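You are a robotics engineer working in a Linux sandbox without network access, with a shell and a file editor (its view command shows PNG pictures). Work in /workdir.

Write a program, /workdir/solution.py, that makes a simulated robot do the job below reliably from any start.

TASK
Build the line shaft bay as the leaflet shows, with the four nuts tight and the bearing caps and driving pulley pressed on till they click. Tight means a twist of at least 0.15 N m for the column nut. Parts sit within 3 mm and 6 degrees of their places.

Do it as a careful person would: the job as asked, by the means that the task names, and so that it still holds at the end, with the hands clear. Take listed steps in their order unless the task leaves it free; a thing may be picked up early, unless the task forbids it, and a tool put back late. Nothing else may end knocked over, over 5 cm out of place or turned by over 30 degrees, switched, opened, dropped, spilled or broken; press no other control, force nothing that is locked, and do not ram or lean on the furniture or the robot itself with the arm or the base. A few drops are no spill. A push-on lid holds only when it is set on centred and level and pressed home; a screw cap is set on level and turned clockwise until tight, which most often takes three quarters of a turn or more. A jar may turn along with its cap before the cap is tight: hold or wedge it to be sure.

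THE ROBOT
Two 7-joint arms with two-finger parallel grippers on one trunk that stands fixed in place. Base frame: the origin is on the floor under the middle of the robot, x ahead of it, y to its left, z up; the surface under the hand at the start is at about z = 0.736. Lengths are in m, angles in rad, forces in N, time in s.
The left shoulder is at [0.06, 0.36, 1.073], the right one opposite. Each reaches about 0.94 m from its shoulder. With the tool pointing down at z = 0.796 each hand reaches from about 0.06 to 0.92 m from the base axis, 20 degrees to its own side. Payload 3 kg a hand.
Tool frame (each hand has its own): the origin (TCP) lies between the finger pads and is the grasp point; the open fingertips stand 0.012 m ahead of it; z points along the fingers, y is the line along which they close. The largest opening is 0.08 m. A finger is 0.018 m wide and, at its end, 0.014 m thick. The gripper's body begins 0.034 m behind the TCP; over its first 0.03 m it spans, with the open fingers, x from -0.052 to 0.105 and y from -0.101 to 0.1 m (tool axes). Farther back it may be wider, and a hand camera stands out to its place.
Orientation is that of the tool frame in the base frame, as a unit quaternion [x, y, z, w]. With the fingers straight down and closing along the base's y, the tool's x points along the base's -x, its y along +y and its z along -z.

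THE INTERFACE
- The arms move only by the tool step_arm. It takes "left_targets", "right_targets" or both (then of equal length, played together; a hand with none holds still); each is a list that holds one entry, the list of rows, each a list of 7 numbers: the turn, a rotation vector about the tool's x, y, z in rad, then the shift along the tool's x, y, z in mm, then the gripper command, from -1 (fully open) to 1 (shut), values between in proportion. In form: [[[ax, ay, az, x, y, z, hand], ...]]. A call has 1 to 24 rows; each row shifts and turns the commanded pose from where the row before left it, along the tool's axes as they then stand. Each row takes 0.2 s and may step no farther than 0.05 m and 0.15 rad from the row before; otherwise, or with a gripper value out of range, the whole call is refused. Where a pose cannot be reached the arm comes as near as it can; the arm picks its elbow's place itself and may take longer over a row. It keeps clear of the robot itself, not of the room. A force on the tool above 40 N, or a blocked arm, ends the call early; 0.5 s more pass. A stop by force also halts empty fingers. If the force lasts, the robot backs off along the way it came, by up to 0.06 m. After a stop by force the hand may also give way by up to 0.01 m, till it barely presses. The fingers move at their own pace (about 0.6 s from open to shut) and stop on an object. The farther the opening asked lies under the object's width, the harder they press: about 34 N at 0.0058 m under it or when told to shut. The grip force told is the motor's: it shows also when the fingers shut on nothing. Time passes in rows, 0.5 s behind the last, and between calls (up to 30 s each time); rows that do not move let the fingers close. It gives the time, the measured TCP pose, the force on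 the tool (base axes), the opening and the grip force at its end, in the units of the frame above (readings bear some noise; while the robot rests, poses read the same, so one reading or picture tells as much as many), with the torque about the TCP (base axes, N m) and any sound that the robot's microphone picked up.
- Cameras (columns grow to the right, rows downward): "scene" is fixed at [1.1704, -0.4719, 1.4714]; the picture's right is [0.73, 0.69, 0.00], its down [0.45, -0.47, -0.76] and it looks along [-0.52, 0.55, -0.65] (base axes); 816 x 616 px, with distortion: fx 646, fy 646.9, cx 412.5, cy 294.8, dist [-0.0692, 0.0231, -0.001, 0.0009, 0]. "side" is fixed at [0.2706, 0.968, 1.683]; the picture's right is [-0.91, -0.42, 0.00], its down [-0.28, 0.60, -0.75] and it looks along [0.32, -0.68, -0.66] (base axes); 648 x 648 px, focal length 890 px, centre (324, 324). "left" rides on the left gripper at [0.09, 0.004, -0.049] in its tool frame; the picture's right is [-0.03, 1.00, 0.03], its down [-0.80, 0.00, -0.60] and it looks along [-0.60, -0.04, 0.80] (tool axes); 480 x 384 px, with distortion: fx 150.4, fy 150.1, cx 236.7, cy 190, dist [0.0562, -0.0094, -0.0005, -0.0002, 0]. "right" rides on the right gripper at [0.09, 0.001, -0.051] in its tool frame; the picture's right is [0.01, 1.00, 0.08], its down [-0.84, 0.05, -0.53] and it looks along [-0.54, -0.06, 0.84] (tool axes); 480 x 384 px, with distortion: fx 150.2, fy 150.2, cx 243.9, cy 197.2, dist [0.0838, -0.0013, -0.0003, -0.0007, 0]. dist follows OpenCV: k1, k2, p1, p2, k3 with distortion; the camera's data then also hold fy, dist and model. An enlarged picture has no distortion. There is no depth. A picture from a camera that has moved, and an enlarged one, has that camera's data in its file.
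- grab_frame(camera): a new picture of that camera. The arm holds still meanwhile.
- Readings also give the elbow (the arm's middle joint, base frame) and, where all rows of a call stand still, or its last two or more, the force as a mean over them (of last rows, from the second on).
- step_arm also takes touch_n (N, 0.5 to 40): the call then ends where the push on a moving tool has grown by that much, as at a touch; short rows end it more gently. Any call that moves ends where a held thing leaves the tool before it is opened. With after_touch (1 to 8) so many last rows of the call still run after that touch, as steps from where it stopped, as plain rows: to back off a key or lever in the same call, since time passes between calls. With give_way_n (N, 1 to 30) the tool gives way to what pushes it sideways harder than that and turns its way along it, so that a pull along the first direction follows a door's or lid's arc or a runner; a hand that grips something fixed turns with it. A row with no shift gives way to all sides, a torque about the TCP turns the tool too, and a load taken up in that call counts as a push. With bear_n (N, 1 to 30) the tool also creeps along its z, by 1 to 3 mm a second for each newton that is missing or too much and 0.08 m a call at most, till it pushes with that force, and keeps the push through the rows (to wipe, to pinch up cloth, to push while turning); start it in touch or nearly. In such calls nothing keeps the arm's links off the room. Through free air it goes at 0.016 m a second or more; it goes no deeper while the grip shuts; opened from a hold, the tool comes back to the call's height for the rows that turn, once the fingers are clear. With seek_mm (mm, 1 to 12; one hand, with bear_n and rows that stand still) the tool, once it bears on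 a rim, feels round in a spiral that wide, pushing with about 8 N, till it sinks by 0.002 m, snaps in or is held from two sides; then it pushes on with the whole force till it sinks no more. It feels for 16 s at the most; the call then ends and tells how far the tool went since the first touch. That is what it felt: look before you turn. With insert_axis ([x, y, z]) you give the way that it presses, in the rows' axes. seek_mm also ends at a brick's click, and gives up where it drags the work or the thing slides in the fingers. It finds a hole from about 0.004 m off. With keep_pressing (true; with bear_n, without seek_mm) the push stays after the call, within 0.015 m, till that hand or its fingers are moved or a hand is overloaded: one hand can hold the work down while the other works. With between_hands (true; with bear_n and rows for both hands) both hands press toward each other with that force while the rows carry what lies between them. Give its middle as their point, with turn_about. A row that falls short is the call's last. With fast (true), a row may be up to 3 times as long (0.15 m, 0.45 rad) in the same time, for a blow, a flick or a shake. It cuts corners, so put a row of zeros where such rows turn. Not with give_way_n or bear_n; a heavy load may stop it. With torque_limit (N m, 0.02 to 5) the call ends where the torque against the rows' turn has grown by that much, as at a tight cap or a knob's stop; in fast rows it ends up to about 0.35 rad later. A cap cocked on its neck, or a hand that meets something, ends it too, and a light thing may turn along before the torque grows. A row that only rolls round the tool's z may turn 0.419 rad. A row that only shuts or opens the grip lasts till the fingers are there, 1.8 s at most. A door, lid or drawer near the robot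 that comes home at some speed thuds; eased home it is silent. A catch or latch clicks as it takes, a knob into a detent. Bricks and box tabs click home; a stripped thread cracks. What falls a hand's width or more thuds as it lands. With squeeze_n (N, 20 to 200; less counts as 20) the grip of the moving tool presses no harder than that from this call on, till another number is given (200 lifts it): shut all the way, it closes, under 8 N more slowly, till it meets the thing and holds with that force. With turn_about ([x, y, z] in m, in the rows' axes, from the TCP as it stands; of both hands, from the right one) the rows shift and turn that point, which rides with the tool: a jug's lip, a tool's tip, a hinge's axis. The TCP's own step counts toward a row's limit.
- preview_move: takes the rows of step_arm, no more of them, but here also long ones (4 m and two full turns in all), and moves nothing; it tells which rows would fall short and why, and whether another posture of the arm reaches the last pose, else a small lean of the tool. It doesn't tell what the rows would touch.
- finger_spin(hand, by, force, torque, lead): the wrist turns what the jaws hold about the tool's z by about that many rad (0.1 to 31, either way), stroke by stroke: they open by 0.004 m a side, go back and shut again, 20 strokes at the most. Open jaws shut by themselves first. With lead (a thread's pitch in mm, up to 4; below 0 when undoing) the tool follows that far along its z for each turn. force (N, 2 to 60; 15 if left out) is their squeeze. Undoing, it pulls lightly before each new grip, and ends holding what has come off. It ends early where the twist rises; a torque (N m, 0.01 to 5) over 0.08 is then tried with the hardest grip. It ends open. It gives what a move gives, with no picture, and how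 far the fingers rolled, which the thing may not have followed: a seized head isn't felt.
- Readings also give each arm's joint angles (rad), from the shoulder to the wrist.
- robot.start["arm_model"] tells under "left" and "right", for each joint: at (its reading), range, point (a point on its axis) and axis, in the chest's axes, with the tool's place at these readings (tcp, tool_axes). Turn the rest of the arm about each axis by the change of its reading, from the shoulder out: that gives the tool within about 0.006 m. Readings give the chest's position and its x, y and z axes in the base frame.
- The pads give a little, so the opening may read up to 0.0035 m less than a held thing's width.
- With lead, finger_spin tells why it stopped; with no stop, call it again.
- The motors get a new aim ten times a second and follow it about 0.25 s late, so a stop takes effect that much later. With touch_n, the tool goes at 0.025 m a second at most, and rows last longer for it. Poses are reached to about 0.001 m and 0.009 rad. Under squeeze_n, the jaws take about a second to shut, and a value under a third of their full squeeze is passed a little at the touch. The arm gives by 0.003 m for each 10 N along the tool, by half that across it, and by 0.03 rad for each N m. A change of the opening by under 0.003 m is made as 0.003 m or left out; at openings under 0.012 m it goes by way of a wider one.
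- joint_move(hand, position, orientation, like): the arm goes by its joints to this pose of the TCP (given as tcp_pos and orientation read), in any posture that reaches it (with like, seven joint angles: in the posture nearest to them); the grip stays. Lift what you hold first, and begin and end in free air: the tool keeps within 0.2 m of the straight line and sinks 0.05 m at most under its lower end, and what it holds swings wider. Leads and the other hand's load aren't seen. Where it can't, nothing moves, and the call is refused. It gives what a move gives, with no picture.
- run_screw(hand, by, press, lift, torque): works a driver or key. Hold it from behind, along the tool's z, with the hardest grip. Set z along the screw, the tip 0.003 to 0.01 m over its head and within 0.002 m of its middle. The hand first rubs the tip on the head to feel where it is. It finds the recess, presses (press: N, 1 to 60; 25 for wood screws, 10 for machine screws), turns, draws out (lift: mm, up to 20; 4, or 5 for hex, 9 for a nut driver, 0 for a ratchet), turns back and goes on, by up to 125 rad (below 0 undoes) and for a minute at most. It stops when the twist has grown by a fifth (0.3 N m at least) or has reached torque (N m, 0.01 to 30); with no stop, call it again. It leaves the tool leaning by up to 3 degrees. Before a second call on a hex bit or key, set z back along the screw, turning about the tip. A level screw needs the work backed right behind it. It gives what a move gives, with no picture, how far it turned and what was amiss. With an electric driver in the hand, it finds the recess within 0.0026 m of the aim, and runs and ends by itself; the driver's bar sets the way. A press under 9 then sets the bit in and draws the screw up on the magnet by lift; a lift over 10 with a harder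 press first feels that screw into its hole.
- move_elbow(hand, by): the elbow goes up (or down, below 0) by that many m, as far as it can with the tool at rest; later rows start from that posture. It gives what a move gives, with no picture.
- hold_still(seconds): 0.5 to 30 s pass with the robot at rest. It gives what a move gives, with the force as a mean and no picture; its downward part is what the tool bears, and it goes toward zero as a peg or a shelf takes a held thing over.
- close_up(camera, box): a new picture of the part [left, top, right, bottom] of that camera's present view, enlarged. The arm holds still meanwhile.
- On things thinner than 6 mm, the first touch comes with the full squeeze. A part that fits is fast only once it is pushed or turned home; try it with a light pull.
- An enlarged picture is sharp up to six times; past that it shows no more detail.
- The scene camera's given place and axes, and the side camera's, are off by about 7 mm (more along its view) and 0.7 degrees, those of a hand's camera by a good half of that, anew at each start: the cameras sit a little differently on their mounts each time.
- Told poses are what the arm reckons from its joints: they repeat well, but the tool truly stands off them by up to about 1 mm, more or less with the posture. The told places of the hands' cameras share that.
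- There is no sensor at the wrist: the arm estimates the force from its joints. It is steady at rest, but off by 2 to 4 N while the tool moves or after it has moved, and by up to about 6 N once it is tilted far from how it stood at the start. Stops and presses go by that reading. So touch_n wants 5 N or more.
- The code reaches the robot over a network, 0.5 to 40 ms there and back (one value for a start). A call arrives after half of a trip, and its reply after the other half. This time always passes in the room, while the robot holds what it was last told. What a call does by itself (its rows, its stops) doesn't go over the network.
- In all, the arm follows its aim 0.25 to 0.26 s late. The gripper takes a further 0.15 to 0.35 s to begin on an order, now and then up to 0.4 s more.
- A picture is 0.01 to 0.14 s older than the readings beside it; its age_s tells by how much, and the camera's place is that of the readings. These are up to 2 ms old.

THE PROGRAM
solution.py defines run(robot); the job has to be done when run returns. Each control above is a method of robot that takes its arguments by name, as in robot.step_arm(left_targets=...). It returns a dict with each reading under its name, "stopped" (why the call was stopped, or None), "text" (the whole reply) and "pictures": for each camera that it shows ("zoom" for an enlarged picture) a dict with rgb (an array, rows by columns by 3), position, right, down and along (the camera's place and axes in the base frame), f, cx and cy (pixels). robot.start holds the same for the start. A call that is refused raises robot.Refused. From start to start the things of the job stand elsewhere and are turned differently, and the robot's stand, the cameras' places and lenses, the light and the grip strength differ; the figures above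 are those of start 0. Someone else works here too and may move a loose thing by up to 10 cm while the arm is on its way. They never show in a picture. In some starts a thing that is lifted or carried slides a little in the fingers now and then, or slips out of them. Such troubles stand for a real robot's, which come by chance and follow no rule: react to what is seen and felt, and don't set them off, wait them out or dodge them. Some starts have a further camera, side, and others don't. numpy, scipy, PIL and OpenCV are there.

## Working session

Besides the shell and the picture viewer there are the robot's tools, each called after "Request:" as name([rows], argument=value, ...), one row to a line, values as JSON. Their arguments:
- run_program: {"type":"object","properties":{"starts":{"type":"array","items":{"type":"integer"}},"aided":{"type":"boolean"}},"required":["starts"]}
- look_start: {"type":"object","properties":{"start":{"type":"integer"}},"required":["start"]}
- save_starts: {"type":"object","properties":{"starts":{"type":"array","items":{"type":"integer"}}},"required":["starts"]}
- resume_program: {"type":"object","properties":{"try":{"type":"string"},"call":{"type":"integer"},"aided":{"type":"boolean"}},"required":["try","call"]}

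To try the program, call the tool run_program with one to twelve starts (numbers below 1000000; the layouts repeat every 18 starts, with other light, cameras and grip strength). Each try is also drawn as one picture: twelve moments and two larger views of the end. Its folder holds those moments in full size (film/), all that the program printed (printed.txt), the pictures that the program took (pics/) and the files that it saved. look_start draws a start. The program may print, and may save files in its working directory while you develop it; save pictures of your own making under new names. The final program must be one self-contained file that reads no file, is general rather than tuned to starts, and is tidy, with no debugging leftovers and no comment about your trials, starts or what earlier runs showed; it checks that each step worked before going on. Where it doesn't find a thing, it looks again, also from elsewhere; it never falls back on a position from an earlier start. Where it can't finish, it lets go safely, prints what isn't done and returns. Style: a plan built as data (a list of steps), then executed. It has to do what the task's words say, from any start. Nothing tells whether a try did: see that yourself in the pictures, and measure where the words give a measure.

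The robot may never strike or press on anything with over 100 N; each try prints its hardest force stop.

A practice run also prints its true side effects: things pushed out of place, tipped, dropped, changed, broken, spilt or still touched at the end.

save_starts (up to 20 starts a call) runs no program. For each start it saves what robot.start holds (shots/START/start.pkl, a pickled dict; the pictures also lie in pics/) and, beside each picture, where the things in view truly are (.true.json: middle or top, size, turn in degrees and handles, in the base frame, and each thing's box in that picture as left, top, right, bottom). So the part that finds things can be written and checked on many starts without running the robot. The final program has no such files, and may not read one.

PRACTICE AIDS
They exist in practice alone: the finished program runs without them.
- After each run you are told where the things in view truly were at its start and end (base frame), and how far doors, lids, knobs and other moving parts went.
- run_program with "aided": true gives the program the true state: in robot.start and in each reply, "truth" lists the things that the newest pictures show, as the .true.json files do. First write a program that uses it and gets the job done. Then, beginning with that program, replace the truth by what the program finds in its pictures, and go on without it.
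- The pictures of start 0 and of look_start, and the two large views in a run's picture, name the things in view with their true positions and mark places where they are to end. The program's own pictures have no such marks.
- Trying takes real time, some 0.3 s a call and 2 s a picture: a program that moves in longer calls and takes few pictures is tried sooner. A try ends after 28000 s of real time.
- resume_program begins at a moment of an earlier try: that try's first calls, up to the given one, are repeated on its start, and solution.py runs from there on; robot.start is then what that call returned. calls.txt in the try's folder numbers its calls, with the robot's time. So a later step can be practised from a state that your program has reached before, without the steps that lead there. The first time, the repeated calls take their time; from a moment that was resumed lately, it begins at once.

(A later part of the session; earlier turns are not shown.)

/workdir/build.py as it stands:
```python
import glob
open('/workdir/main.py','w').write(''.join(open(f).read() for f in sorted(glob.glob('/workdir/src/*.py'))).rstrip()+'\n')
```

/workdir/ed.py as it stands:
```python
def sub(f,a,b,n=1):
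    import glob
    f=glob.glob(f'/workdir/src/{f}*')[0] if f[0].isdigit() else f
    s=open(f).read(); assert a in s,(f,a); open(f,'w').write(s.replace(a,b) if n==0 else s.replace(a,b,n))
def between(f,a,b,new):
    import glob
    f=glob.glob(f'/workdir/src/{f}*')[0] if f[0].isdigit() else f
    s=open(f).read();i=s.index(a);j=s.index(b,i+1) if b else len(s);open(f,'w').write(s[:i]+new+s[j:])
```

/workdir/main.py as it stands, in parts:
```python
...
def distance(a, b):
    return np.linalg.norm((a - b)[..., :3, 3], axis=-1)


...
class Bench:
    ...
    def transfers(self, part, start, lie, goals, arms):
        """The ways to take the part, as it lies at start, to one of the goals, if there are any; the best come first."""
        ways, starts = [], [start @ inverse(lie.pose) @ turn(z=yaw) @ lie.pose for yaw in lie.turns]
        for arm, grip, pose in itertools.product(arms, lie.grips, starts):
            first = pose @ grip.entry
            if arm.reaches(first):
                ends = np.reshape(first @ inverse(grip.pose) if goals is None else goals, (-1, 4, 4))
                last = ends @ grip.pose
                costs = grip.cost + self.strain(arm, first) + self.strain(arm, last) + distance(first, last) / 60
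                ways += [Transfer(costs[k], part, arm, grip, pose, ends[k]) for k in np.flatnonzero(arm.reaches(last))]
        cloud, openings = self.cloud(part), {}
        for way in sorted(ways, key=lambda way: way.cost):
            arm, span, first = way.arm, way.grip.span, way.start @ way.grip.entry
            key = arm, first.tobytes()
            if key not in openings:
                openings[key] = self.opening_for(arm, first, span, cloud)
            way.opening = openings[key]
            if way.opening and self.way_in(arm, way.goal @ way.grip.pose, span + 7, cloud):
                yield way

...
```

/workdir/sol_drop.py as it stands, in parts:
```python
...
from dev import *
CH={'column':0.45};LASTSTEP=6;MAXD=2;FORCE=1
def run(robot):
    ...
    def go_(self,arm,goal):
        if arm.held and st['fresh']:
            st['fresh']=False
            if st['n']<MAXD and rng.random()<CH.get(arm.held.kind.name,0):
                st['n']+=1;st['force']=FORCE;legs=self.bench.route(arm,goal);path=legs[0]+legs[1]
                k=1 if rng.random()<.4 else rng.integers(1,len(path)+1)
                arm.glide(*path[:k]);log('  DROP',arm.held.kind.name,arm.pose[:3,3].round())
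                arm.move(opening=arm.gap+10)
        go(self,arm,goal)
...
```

Request:
run_program(starts=[86,90,94,95,96,97,98,99])

```text
start 86: the program ran to its end; ended at 721 s after 459 calls; force stops 0; side effects: none; picture: runs/045_start86/film.png
truly, at the start (base frame, m): bay floor middle [0.759, -0.131, 0.756], turned -94.0 degrees; bay column middle [0.888, 0.051, 0.808], turned -119.0 degrees; bay column middle [0.932, 0.147, 0.808], turned -147.0 degrees; bay column middle [0.842, -0.383, 0.808], turned -73.0 degrees; bay column middle [0.866, -0.465, 0.808], turned -59.0 degrees; bay girder middle [0.731, 0.226, 0.752], turned -99.0 degrees; shaft bearing middle [0.632, 0.055, 0.755], turned 89.0 degrees; bay girder middle [0.815, 0.31, 0.752], turned -75.0 degrees; shaft bearing middle [0.62, 0.108, 0.755], turned -100.0 degrees; line shaft middle [0.692, -0.404, 0.774], turned 146.0 degrees; column nut middle [0.596, -0.03, 0.749], turned -113.0 degrees; column nut middle [0.597, -0.098, 0.749], turned -96.0 degrees; column nut middle [0.602, -0.175, 0.749], turned -61.0 degrees; column nut middle [0.56, -0.181, 0.749], turned -88.0 degrees; bearing cap middle [0.832, 0.137, 0.753], turned 112.0 degrees; bearing cap middle [0.787, 0.102, 0.753], turned -81.0 degrees
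truly, at the end (base frame, m): bay floor middle [0.759, -0.131, 0.756], turned -94.0 degrees; bay column middle [0.809, -0.211, 0.828], turned 86.0 degrees; bay column middle [1.027, 0.097, 0.754], turned -114.0 degrees; bay column middle [0.819, -0.06, 0.828], turned -94.0 degrees; bay column middle [0.71, -0.052, 0.828], turned -5.0 degrees; bay girder middle [0.731, 0.226, 0.752], turned -99.0 degrees; shaft bearing middle [0.632, 0.055, 0.755], turned 89.0 degrees; bay girder middle [0.815, 0.31, 0.752], turned -75.0 degrees; shaft bearing middle [0.62, 0.108, 0.755], turned -100.0 degrees; line shaft middle [0.692, -0.404, 0.774], turned 146.0 degrees; column nut middle [0.596, -0.03, 0.749], turned -113.0 degrees; column nut middle [0.597, -0.098, 0.749], turned -96.0 degrees; column nut middle [0.602, -0.175, 0.749], turned -61.0 degrees; column nut middle [0.56, -0.181, 0.749], turned -88.0 degrees; bearing cap middle [0.832, 0.137, 0.753], turned 112.0 degrees; bearing cap middle [0.787, 0.102, 0.753], turned -81.0 degrees
169 far right column: the column slipped out of the fingers
192 far right column: the column slipped out of the fingers
276 near left column: the column slipped out of the fingers
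414 near right column: no hand can bring a column to its place
424 near right column: no hand can bring a column to its place
428 near right column: no hand can bring a column to its place
433 near right column: no hand can bring a column to its place
437 near right column: no hand can bring a column to its place
442 near right column: no hand can bring a column to its place
446 near right column: no hand can bring a column to its place
451 near right column: no hand can bring a column to its place
456 near right column: no hand can bring a column to its place
456 FAILED 5
calls 459 real 694

start 90: the program ran to its end; ended at 640 s after 499 calls; force stops 0; side effects: lb column on the floor; picture: runs/045_start90/film.png
truly, at the start (base frame, m): bay floor middle [0.762, 0.062, 0.751], turned -100.0 degrees; bay column middle [0.836, 0.271, 0.803], turned -100.0 degrees; bay column middle [0.782, 0.262, 0.803], turned -70.0 degrees; bay column middle [0.881, -0.091, 0.803], turned -92.0 degrees; bay column middle [0.948, -0.145, 0.803], turned -110.0 degrees; bay girder middle [0.559, 0.366, 0.747], turned -62.0 degrees; shaft bearing middle [0.718, 0.281, 0.75], turned -74.0 degrees; bay girder middle [0.73, 0.429, 0.747], turned -83.0 degrees; shaft bearing middle [0.789, 0.357, 0.75], turned -91.0 degrees; line shaft middle [0.778, -0.219, 0.769], turned 177.0 degrees; column nut middle [0.624, 0.053, 0.744], turned -99.0 degrees; column nut middle [0.56, 0.06, 0.744], turned -108.0 degrees; column nut middle [0.619, -0.016, 0.744], turned -107.0 degrees; column nut middle [0.692, -0.099, 0.744], turned -88.0 degrees; bearing cap middle [0.623, 0.279, 0.748], turned -67.0 degrees; bearing cap middle [0.564, 0.32, 0.748], turned -56.0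 degrees
truly, at the end (base frame, m): bay floor middle [0.762, 0.062, 0.751], turned -100.0 degrees; bay column middle [0.803, -0.022, 0.823], turned -100.0 degrees; bay column middle [0.83, 0.126, 0.823], turned -100.0 degrees; bay column middle [0.323, 0.309, 0.009], turned -31.0 degrees; bay column middle [0.948, -0.145, 0.803], turned -110.0 degrees; bay girder middle [0.559, 0.366, 0.747], turned -62.0 degrees; shaft bearing middle [0.718, 0.281, 0.75], turned -74.0 degrees; bay girder middle [0.73, 0.429, 0.747], turned -83.0 degrees; shaft bearing middle [0.789, 0.357, 0.75], turned -91.0 degrees; line shaft middle [0.778, -0.219, 0.769], turned 177.0 degrees; column nut middle [0.624, 0.053, 0.744], turned -99.0 degrees; column nut middle [0.56, 0.06, 0.744], turned -108.0 degrees; column nut middle [0.624, -0.016, 0.744], turned -105.0 degrees; column nut middle [0.565, -0.018, 0.744], turned -128.0 degrees; bearing cap middle [0.623, 0.279, 0.748], turned -67.0 degrees; bearing cap middle [0.564, 0.32, 0.748], turned -56.0 degrees
161 making room: the nut slipped out of the fingers
253 near left column: the column slipped out of the fingers
499 FAILED a column is not to be seen
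calls 499 real 455

start 94: the program ran to its end; ended at 614 s after 456 calls; force stops 0; side effects: none; picture: runs/045_start94/film.png
truly, at the start (base frame, m): bay floor middle [0.784, 0.012, 0.761], turned -76.0 degrees; bay column middle [0.858, 0.271, 0.813], turned -77.0 degrees; bay column middle [0.88, 0.359, 0.813], turned -48.0 degrees; bay column middle [0.853, -0.134, 0.813], turned -65.0 degrees; bay column middle [0.958, -0.219, 0.813], turned -68.0 degrees; bay girder middle [0.663, 0.397, 0.758], turned -47.0 degrees; shaft bearing middle [0.779, 0.269, 0.761], turned -87.0 degrees; bay girder middle [0.617, 0.471, 0.758], turned -62.0 degrees; shaft bearing middle [0.773, 0.216, 0.761], turned -94.0 degrees; line shaft middle [0.76, -0.291, 0.779], turned -162.0 degrees; column nut middle [0.639, 0.055, 0.754], turned -74.0 degrees; column nut middle [0.576, 0.111, 0.754], turned -61.0 degrees; column nut middle [0.625, -0.019, 0.754], turned -67.0 degrees; column nut middle [0.661, -0.063, 0.754], turned -41.0 degrees; bearing cap middle [0.585, 0.237, 0.758], turned -57.0 degrees; bearing cap middle [0.69, 0.188, 0.758], turned -67.0 degrees
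truly, at the end (base frame, m): bay floor middle [0.784, 0.012, 0.761], turned -76.0 degrees; bay column middle [0.819, 0.098, 0.833], turned 14.0 degrees; bay column middle [0.713, 0.071, 0.833], turned -166.0 degrees; bay column middle [0.856, -0.047, 0.833], turned -76.0 degrees; bay column middle [0.75, -0.075, 0.833], turned -76.0 degrees; bay girder middle [0.663, 0.397, 0.758], turned -47.0 degrees; shaft bearing middle [0.779, 0.269, 0.761], turned -87.0 degrees; bay girder middle [0.617, 0.471, 0.758], turned -62.0 degrees; shaft bearing middle [0.77, 0.222, 0.761], turned -89.0 degrees; line shaft middle [0.76, -0.291, 0.779], turned -162.0 degrees; column nut middle [0.639, 0.055, 0.754], turned -74.0 degrees; column nut middle [0.576, 0.111, 0.754], turned -61.0 degrees; column nut middle [0.625, -0.019, 0.754], turned -67.0 degrees; column nut middle [0.661, -0.063, 0.754], turned -41.0 degrees; bearing cap middle [0.585, 0.237, 0.758], turned -57.0 degrees; bearing cap middle [0.69, 0.188, 0.758], turned -67.0 degrees
140 far left column: the column slipped out of the fingers
293 near left column: the column slipped out of the fingers
310 near left column: the fingers missed the column
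calls 456 real 532

start 95: the program ran to its end; ended at 548 s after 437 calls; force stops 0; side effects: none; picture: runs/045_start95/film.png
truly, at the start (base frame, m): bay floor middle [0.769, -0.215, 0.764], turned -97.0 degrees; bay column middle [0.75, -0.044, 0.816], turned -109.0 degrees; bay column middle [0.84, 0.028, 0.816], turned -116.0 degrees; bay column middle [0.817, -0.412, 0.816], turned -117.0 degrees; bay column middle [0.775, -0.447, 0.816], turned -74.0 degrees; bay girder middle [0.759, 0.156, 0.76], turned -99.0 degrees; shaft bearing middle [0.647, -0.002, 0.764], turned -93.0 degrees; bay girder middle [0.769, 0.224, 0.76], turned -99.0 degrees; shaft bearing middle [0.798, 0.1, 0.764], turned -89.0 degrees; line shaft middle [0.66, -0.471, 0.782], turned 177.0 degrees; column nut middle [0.559, -0.12, 0.757], turned -131.0 degrees; column nut middle [0.641, -0.112, 0.757], turned -116.0 degrees; column nut middle [0.635, -0.205, 0.757], turned -150.0 degrees; column nut middle [0.53, -0.169, 0.757], turned -80.0 degrees; bearing cap middle [0.629, 0.082, 0.761], turned -77.0 degrees; bearing cap middle [0.715, 0.01, 0.761], turned -103.0 degrees
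truly, at the end (base frame, m): bay floor middle [0.769, -0.215, 0.764], turned -97.0 degrees; bay column middle [0.833, -0.147, 0.836], turned 173.0 degrees; bay column middle [0.705, -0.282, 0.836], turned 173.0 degrees; bay column middle [0.724, -0.133, 0.836], turned 173.0 degrees; bay column middle [0.815, -0.296, 0.836], turned -97.0 degrees; bay girder middle [0.759, 0.156, 0.76], turned -99.0 degrees; shaft bearing middle [0.647, -0.002, 0.764], turned -93.0 degrees; bay girder middle [0.769, 0.224, 0.76], turned -99.0 degrees; shaft bearing middle [0.798, 0.1, 0.764], turned -89.0 degrees; line shaft middle [0.661, -0.471, 0.782], turned 177.0 degrees; column nut middle [0.559, -0.12, 0.757], turned -131.0 degrees; column nut middle [0.641, -0.112, 0.757], turned -116.0 degrees; column nut middle [0.635, -0.205, 0.757], turned -150.0 degrees; column nut middle [0.53, -0.169, 0.757], turned -80.0 degrees; bearing cap middle [0.629, 0.082, 0.761], turned -77.0 degrees; bearing cap middle [0.715, 0.01, 0.761], turned -103.0 degrees
149 far left column: the column slipped out of the fingers
238 near left column: the column slipped out of the fingers
263 near left column: the column slipped out of the fingers
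287 near left column: the column slipped out of the fingers
calls 437 real 507

start 96: the program ran to its end; ended at 299 s after 265 calls; force stops 0; side effects: none; picture: runs/045_start96/film.png
truly, at the start (base frame, m): bay floor middle [0.751, -0.05, 0.759], turned -85.0 degrees; bay column middle [0.83, 0.154, 0.811], turned -123.0 degrees; bay column middle [0.881, 0.275, 0.811], turned -138.0 degrees; bay column middle [0.913, -0.196, 0.811], turned -66.0 degrees; bay column middle [0.831, -0.217, 0.811], turned -70.0 degrees; bay girder middle [0.703, 0.312, 0.756], turned -85.0 degrees; shaft bearing middle [0.69, 0.176, 0.759], turned -89.0 degrees; bay girder middle [0.735, 0.447, 0.756], turned -69.0 degrees; shaft bearing middle [0.825, 0.197, 0.759], turned -94.0 degrees; line shaft middle [0.746, -0.325, 0.777], turned 165.0 degrees; column nut middle [0.558, 0.013, 0.752], turned -113.0 degrees; column nut middle [0.567, 0.086, 0.752], turned -84.0 degrees; column nut middle [0.566, -0.05, 0.752], turned -54.0 degrees; column nut middle [0.584, -0.159, 0.752], turned -92.0 degrees; bearing cap middle [0.725, 0.251, 0.756], turned -88.0 degrees; bearing cap middle [0.564, 0.227, 0.756], turned -99.0 degrees
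truly, at the end (base frame, m): bay floor middle [0.751, -0.05, 0.759], turned -85.0 degrees; bay column middle [0.799, 0.03, 0.831], turned -85.0 degrees; bay column middle [0.689, 0.02, 0.831], turned -175.0 degrees; bay column middle [0.703, -0.13, 0.831], turned 5.0 degrees; bay column middle [0.813, -0.12, 0.831], turned -85.0 degrees; bay girder middle [0.703, 0.312, 0.756], turned -85.0 degrees; shaft bearing middle [0.69, 0.176, 0.759], turned -89.0 degrees; bay girder middle [0.735, 0.447, 0.756], turned -69.0 degrees; shaft bearing middle [0.825, 0.197, 0.759], turned -94.0 degrees; line shaft middle [0.746, -0.325, 0.777], turned 165.0 degrees; column nut middle [0.558, 0.013, 0.752], turned -113.0 degrees; column nut middle [0.567, 0.086, 0.752], turned -84.0 degrees; column nut middle [0.566, -0.05, 0.752], turned -54.0 degrees; column nut middle [0.584, -0.159, 0.752], turned -92.0 degrees; bearing cap middle [0.725, 0.251, 0.756], turned -88.0 degrees; bearing cap middle [0.564, 0.227, 0.756], turned -99.0 degrees
calls 265 real 260

start 97: the program ran to its end; ended at 495 s after 392 calls; force stops 0; side effects: none; picture: runs/045_start97/film.png
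truly, at the start (base frame, m): bay floor middle [0.733, -0.265, 0.749], turned -114.0 degrees; bay column middle [0.842, -0.059, 0.801], turned -87.0 degrees; bay column middle [0.91, 0.048, 0.801], turned -74.0 degrees; bay column middle [0.798, -0.475, 0.801], turned -92.0 degrees; bay column middle [0.868, -0.503, 0.801], turned -84.0 degrees; bay girder middle [0.785, 0.088, 0.746], turned -101.0 degrees; shaft bearing middle [0.697, -0.046, 0.749], turned -129.0 degrees; bay girder middle [0.875, 0.215, 0.746], turned -96.0 degrees; shaft bearing middle [0.762, -0.022, 0.749], turned -113.0 degrees; line shaft middle [0.629, -0.583, 0.767], turned 155.0 degrees; column nut middle [0.567, -0.143, 0.742], turned -116.0 degrees; column nut middle [0.588, -0.089, 0.742], turned -92.0 degrees; column nut middle [0.551, -0.186, 0.742], turned -119.0 degrees; column nut middle [0.578, -0.282, 0.742], turned -75.0 degrees; bearing cap middle [0.724, 0.042, 0.746], turned -81.0 degrees; bearing cap middle [0.662, 0.014, 0.746], turned -74.0 degrees
truly, at the end (base frame, m): bay floor middle [0.733, -0.265, 0.749], turned -114.0 degrees; bay column middle [0.713, -0.174, 0.821], turned -24.0 degrees; bay column middle [0.653, -0.311, 0.821], turned -114.0 degrees; bay column middle [0.814, -0.218, 0.821], turned -23.0 degrees; bay column middle [0.754, -0.356, 0.821], turned 157.0 degrees; bay girder middle [0.785, 0.088, 0.746], turned -101.0 degrees; shaft bearing middle [0.697, -0.046, 0.749], turned -129.0 degrees; bay girder middle [0.875, 0.215, 0.746], turned -96.0 degrees; shaft bearing middle [0.762, -0.022, 0.749], turned -113.0 degrees; line shaft middle [0.629, -0.583, 0.767], turned 155.0 degrees; column nut middle [0.567, -0.143, 0.742], turned -116.0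 degrees; column nut middle [0.588, -0.089, 0.742], turned -92.0 degrees; column nut middle [0.551, -0.186, 0.742], turned -119.0 degrees; column nut middle [0.578, -0.282, 0.742], turned -75.0 degrees; bearing cap middle [0.724, 0.042, 0.746], turned -81.0 degrees; bearing cap middle [0.662, 0.014, 0.746], turned -74.0 degrees
171 far right column: the column slipped out of the fingers
288 near left column: the column slipped out of the fingers
calls 392 real 434

start 98: the program ran to its end; ended at 520 s after 398 calls; force stops 0; side effects: none; picture: runs/045_start98/film.png
truly, at the start (base frame, m): bay floor middle [0.774, 0.131, 0.757], turned -81.0 degrees; bay column middle [0.741, 0.316, 0.809], turned -87.0 degrees; bay column middle [0.757, 0.387, 0.809], turned -57.0 degrees; bay column middle [0.889, -0.038, 0.809], turned -114.0 degrees; bay column middle [0.883, -0.124, 0.809], turned -109.0 degrees; bay girder middle [0.547, 0.427, 0.753], turned -76.0 degrees; shaft bearing middle [0.67, 0.347, 0.757], turned -76.0 degrees; bay girder middle [0.514, 0.522, 0.753], turned -67.0 degrees; shaft bearing middle [0.559, 0.159, 0.757], turned 95.0 degrees; line shaft middle [0.809, -0.161, 0.775], turned -176.0 degrees; column nut middle [0.643, 0.125, 0.75], turned -68.0 degrees; column nut middle [0.599, 0.216, 0.75], turned -97.0 degrees; column nut middle [0.606, 0.072, 0.75], turned -76.0 degrees; column nut middle [0.586, -0.023, 0.75], turned -47.0 degrees; bearing cap middle [0.708, 0.458, 0.754], turned 66.0 degrees; bearing cap middle [0.596, 0.393, 0.754], turned -61.0 degrees
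truly, at the end (base frame, m): bay floor middle [0.774, 0.131, 0.757], turned -81.0 degrees; bay column middle [0.84, 0.066, 0.829], turned -81.0 degrees; bay column middle [0.817, 0.214, 0.829], turned 8.0 degrees; bay column middle [0.708, 0.197, 0.829], turned -81.0 degrees; bay column middle [0.731, 0.049, 0.829], turned -81.0 degrees; bay girder middle [0.547, 0.427, 0.753], turned -76.0 degrees; shaft bearing middle [0.67, 0.347, 0.757], turned -76.0 degrees; bay girder middle [0.514, 0.522, 0.753], turned -67.0 degrees; shaft bearing middle [0.559, 0.159, 0.757], turned 95.0 degrees; line shaft middle [0.803, -0.161, 0.775], turned 3.0 degrees; column nut middle [0.643, 0.125, 0.75], turned -68.0 degrees; column nut middle [0.599, 0.216, 0.75], turned -97.0 degrees; column nut middle [0.606, 0.072, 0.75], turned -76.0 degrees; column nut middle [0.586, -0.023, 0.75], turned -47.0 degrees; bearing cap middle [0.708, 0.458, 0.754], turned 66.0 degrees; bearing cap middle [0.596, 0.393, 0.754], turned -61.0 degrees
193 near left column: the column slipped out of the fingers
217 near left column: the column slipped out of the fingers
calls 398 real 463

start 99: the program ran to its end; ended at 339 s after 291 calls; force stops 0; side effects: none; picture: runs/045_start99/film.png
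truly, at the start (base frame, m): bay floor middle [0.738, -0.06, 0.748], turned -80.0 degrees; bay column middle [0.819, 0.11, 0.799], turned -87.0 degrees; bay column middle [0.807, 0.188, 0.799], turned -65.0 degrees; bay column middle [0.798, -0.269, 0.799], turned -58.0 degrees; bay column middle [0.919, -0.358, 0.799], turned -84.0 degrees; bay girder middle [0.74, 0.282, 0.744], turned -102.0 degrees; shaft bearing middle [0.737, 0.154, 0.747], turned 68.0 degrees; bay girder middle [0.771, 0.384, 0.744], turned -79.0 degrees; shaft bearing middle [0.702, 0.244, 0.747], turned -101.0 degrees; line shaft middle [0.703, -0.392, 0.765], turned -171.0 degrees; column nut middle [0.594, -0.001, 0.741], turned -86.0 degrees; column nut middle [0.593, 0.049, 0.741], turned -94.0 degrees; column nut middle [0.627, -0.22, 0.741], turned -67.0 degrees; column nut middle [0.562, -0.188, 0.741], turned -66.0 degrees; bearing cap middle [0.691, 0.113, 0.744], turned 79.0 degrees; bearing cap middle [0.624, 0.084, 0.744], turned -127.0 degrees
truly, at the end (base frame, m): bay floor middle [0.738, -0.06, 0.748], turned -80.0 degrees; bay column middle [0.671, 0.004, 0.82], turned -80.0 degrees; bay column middle [0.78, 0.023, 0.82], turned -80.0 degrees; bay column middle [0.805, -0.125, 0.82], turned -80.0 degrees; bay column middle [0.696, -0.143, 0.82], turned -80.0 degrees; bay girder middle [0.74, 0.282, 0.744], turned -102.0 degrees; shaft bearing middle [0.737, 0.154, 0.747], turned 68.0 degrees; bay girder middle [0.771, 0.384, 0.744], turned -79.0 degrees; shaft bearing middle [0.702, 0.244, 0.747], turned -101.0 degrees; line shaft middle [0.703, -0.392, 0.765], turned -171.0 degrees; column nut middle [0.594, -0.001, 0.741], turned -86.0 degrees; column nut middle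 [0.593, 0.049, 0.741], turned -94.0 degrees; column nut middle [0.556, -0.045, 0.741], turned 74.0 degrees; column nut middle [0.562, -0.188, 0.741], turned -66.0 degrees; bearing cap middle [0.691, 0.113, 0.744], turned 79.0 degrees; bearing cap middle [0.624, 0.084, 0.744], turned -127.0 degrees
calls 291 real 287
```

```bash
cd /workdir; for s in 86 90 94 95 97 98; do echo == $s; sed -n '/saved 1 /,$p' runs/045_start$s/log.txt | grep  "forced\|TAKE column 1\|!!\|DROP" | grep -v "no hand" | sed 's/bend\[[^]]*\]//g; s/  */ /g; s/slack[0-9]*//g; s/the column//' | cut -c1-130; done
```

```text
== 86
 DROP column [ 868. -466. 927.]
!! far right column:  slipped out of the fingers
!! far right column:  slipped out of the fingers
!! near left column:  slipped out of the fingers
 TAKE column 1 right w28 cost106 PINCH [ 924. -453. 765.] yaw170 tilt40 roll-175  -> [ 560. -475. 765.] yaw-90 tilt40 roll63 
 TAKE column 1 right w16 cost11 [ 578. -442. 762.] yaw63 tilt0 roll-71  -> [ 665. -587. 760.] yaw30 tilt0 roll-51 
 TAKE column 1 right w24 cost72 [ 715. -557. 757.] yaw30 tilt20 roll-43  -> [ 622. -396. 844.] yaw60 tilt71 roll-82 
!! FAILED 5
== 90
!! making room: the nut slipped out of the fingers
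 DROP column [605. -24. 923.]
!! near left column:  slipped out of the fingers
!! FAILED a column is not to be seen
== 94
 DROP column [834. 233. 932.]
!! far left column:  slipped out of the fingers
 TAKE column 1 left w28 cost59 [850. 280. 763.] yaw-158 tilt20 roll-150  -> [648. 258. 763.] yaw-30 tilt20 roll-18 
 TAKE column 1 left w16 cost47 [592. 291. 765.] yaw-30 tilt20 roll-25  -> [575. 294. 819.] yaw-30 tilt71 roll-14 
 DROP column [712. 185. 932.]
!! near left column:  slipped out of the fingers
 forced [ -2.17 5.59 -4.1 -28.77 -3.19 24.24] [ 9.89 -0.1 125.41]
 TAKE column 1 left w5 cost111 PINCH [860. 212. 772.] yaw179 tilt33 roll-172  -> [641. 325. 768.] yaw-30 tilt30 roll-22 
!! near left column: the fingers missed 
 TAKE column 1 left w16 cost6 [795. 183. 763.] yaw-26 tilt0 roll-13  -> [615. -73. 760.] yaw-60 tilt0 roll-22 
 TAKE column 1 right w16 cost51 [615. -73. 763.] yaw120 tilt20 roll-99  -> [612. -92. 819.] yaw90 tilt71 roll-47 
== 95
!! far left column:  slipped out of the fingers
 DROP column [ 817. -412. 933.]
!! near left column:  slipped out of the fingers
 DROP column [ 715. -391. 934.]
!! near left column:  slipped out of the fingers
 forced [ -1.82 -3.86 -0. -0. -0. -28. ] [ 6.84 0.37 33.03]
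 TAKE column 1 right w17 cost51 PINCH [ 721. -364. 777.] yaw-105 tilt0 roll105  -> [ 609. -163. 770.] yaw30 tilt14 roll-11 
!! near left column:  slipped out of the fingers
 TAKE column 1 right w28 cost26 [ 556. -393. 766.] yaw43 tilt0 roll-47  -> [ 482. -524. 763.] yaw60 tilt0 roll-81 
 TAKE column 1 right w24 cost72 [ 529. -441. 769.] yaw60 tilt20 roll-62  -> [ 522. -380. 852.] yaw60 tilt71 roll-85 
== 97
 DROP column [ 804. -422. 920.]
!! far right column:  slipped out of the fingers
 forced [-0.03 0.05 0. 0. -0. 14. ] [ 6.99 -0.08 101.76]
 TAKE column 1 right w24 cost31 PINCH [ 769. -538. 754.] yaw54 tilt0 roll-68  -> [ 591. -226. 753.] yaw60 tilt2 roll-46 
 TAKE column 1 right w24 cost58 [ 586. -235. 751.] yaw44 tilt20 roll-33  -> [ 554. -232. 837.] yaw60 tilt71 roll-29 
 DROP column [842. -59. 920.]
!! near left column:  slipped out of the fingers
== 98
 DROP column [ 879. -125. 946.]
!! near left column:  slipped out of the fingers
 DROP column [ 880. -126. 945.]
!! near left column:  slipped out of the fingers
 TAKE column 1 right w15 cost119 PINCH [ 905. -223. 765.] yaw155 tilt30 roll-142  -> [ 638. -130. 764.] yaw60 tilt30 roll-33 
 TAKE column 1 right w16 cost38 [ 675. -104. 763.] yaw40 tilt20 roll-15  -> [ 628. -110. 763.] yaw90 tilt20 roll-61 
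 TAKE column 1 right w16 cost54 [ 628. -109. 763.] yaw90 tilt20 roll-72  -> [ 628. -128. 786.] yaw90 tilt71 roll-50 
```

```bash
cd /workdir && cat > e_.py <<'E'
from ed import *
sub('50','distance(first, last) / 60','distance(first, last) / 20')
E
python3 e_.py && python3 build.py; cat t12.sh; sh t12.sh > v/d.txt 2>&1; wc v/d.txt; grep -c . v/t12?.txt; head -c 1500 v/d.txt; grep -i "none\|error\|trouble" v/t12?.txt | head
```

```text
python3 t12.py 0 1 2 3 4 5 6 7 8 > v/t12a.txt & python3 t12.py 9 10 11 12 13 14 15 16 17 > v/t12b.txt; wait
python3 - <<'P'
import difflib
for f in 'ab':
    for o,n in zip(open(f'v/t12{f}0.txt'),open(f'v/t12{f}.txt')):
        o,n=o.split()[:-1],n.split()[:-1]
        d=[f"{' '.join(o[a:b])} => {' '.join(n[c:e])}" for t,a,b,c,e in difflib.SequenceMatcher(None,o,n).get_opcodes() if t!='equal']
        if d: print(o[0],' | '.join(d))
P
  18  879 4363 v/d.txt
v/t12a.txt:9
v/t12b.txt:9
0 c:l15 c:l27 c:r43 c:r111* g:l7 g:l16 n:l15 => c:l20 c:l37 c:r53 c:r121* g:l18 g:l31 n:l23 | n:r20 => n:r27 | n:l4 => n:l12 | n:r4 => n:r13 | b:l8 b:l18 s:r18 c:l8 [0] => b:l15 b:l31 s:r28 | p:r6 => c:l31 [0] p:r12
1 c:r52 c:r14 c:r29 c:l70 >:l6 g:r38 >:l8 g:r8 n:r57 => c:r56 c:r17 c:r41 c:l80 >:l17 g:r44 >:l20 g:r19 n:r66 | n:r15 => n:r24 | n:r8 => n:r16 | n:r5 => n:r11 | b:r32 b:r9 s:r12 c:r54 => b:r41 b:r22 s:r23 c:r64 | >:l17 c:r10 => >:l27 c:r21 | p:r9 => p:r17
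2 c:l5 c:l41 c:r89* c:r102* g:l7 g:l24 n:l4 => c:l10 c:l52 c:r97* c:r109* g:l17 g:l43 n:l12 | n:l33 => n:l41 | n:l5 => n:l10 | n:l6 => n:l11 | b:l8 b:l30 s:r36 c:l8 => b:l16 b:l44 s:r46 c:l17 | c:l28 => c:l43 | p:r23 => p:r32
3 c:r37 c:r6 c:l32 c:l40 g:l42 >:l18 g:r20 n:r28 => c:r46 c:r14 c:l37 c:l52 g:l52 >:l25 g:r15 n:r37 | n:r6 => n:r15 | n:r4 => n:r10 | n:r5 => n:r11 | b:r31 >:l6 b:r9 s:r11 c:r22 => b:r38 >:l12 b:r19 s:r23 c:r31 | >:l11 c:r9 => >:l20 c:r19 | p:r9 => p:r18
4 c:l17 c:r33 c:l29 c:r100* g:l10 >:l10 g:r18 n:l15 => c:l23 c:r36 c:l40 c:r108* g:l22 >:l24 g:r28 n:l23 | n:r41 => n:r49 | n:l4 => n:l10 | n:r15 => n:r10 | b:l7 >:l10 b:r32 s:r19 c:l6 => b:l14 >:l22 b:r42 s:r29 c:l13 | c:r44 => c:r58 | p:r14 => p:r23
5 c:r15 c:r4 c:r8 c:r62 >:l7 g:r8 >:l7 g:r9 n:r15 => c:r20 c:r9 c:r18 c:r73 >:l15 g:r17 >:l17 g:r21 n:r23 | n:r6 [r300/0] n:r4 [r300/0] =>  | b:r7 >:l19 b:r11 s:r10 c:r7 => n:r11 [r300/0] n:r13 [r300/0] b:r15 >:l26 b:r24 s:r20 c:r14 | c:r11 => c:r25 | p:r9 => p:r17
6 c:l17 c:r13 c:l29 c:r67* g:
```

```bash
cd /workdir && cp v/t12a.txt v/t12a0.txt; cp v/t12b.txt v/t12b0.txt; cat > e_.py <<'E'
from ed import *
sub('sol_drop.py',"CH={'column':0.45};LASTSTEP=6;MAXD=2;FORCE=1","CH={'girder':.25,'nut':.12,'bearing':.3,'cap':.3,'shaft':.4,'pulley':.4};LASTSTEP=99;MAXD=4;FORCE=0")
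sub('sol_drop.py',"rng.integers(1,len(path)+1)","rng.integers(1,len(path)//2+2)")
E
python3 e_.py; cp sol_drop.py solution.py; cp -r src old/src_046
```

```text
(no output)
```

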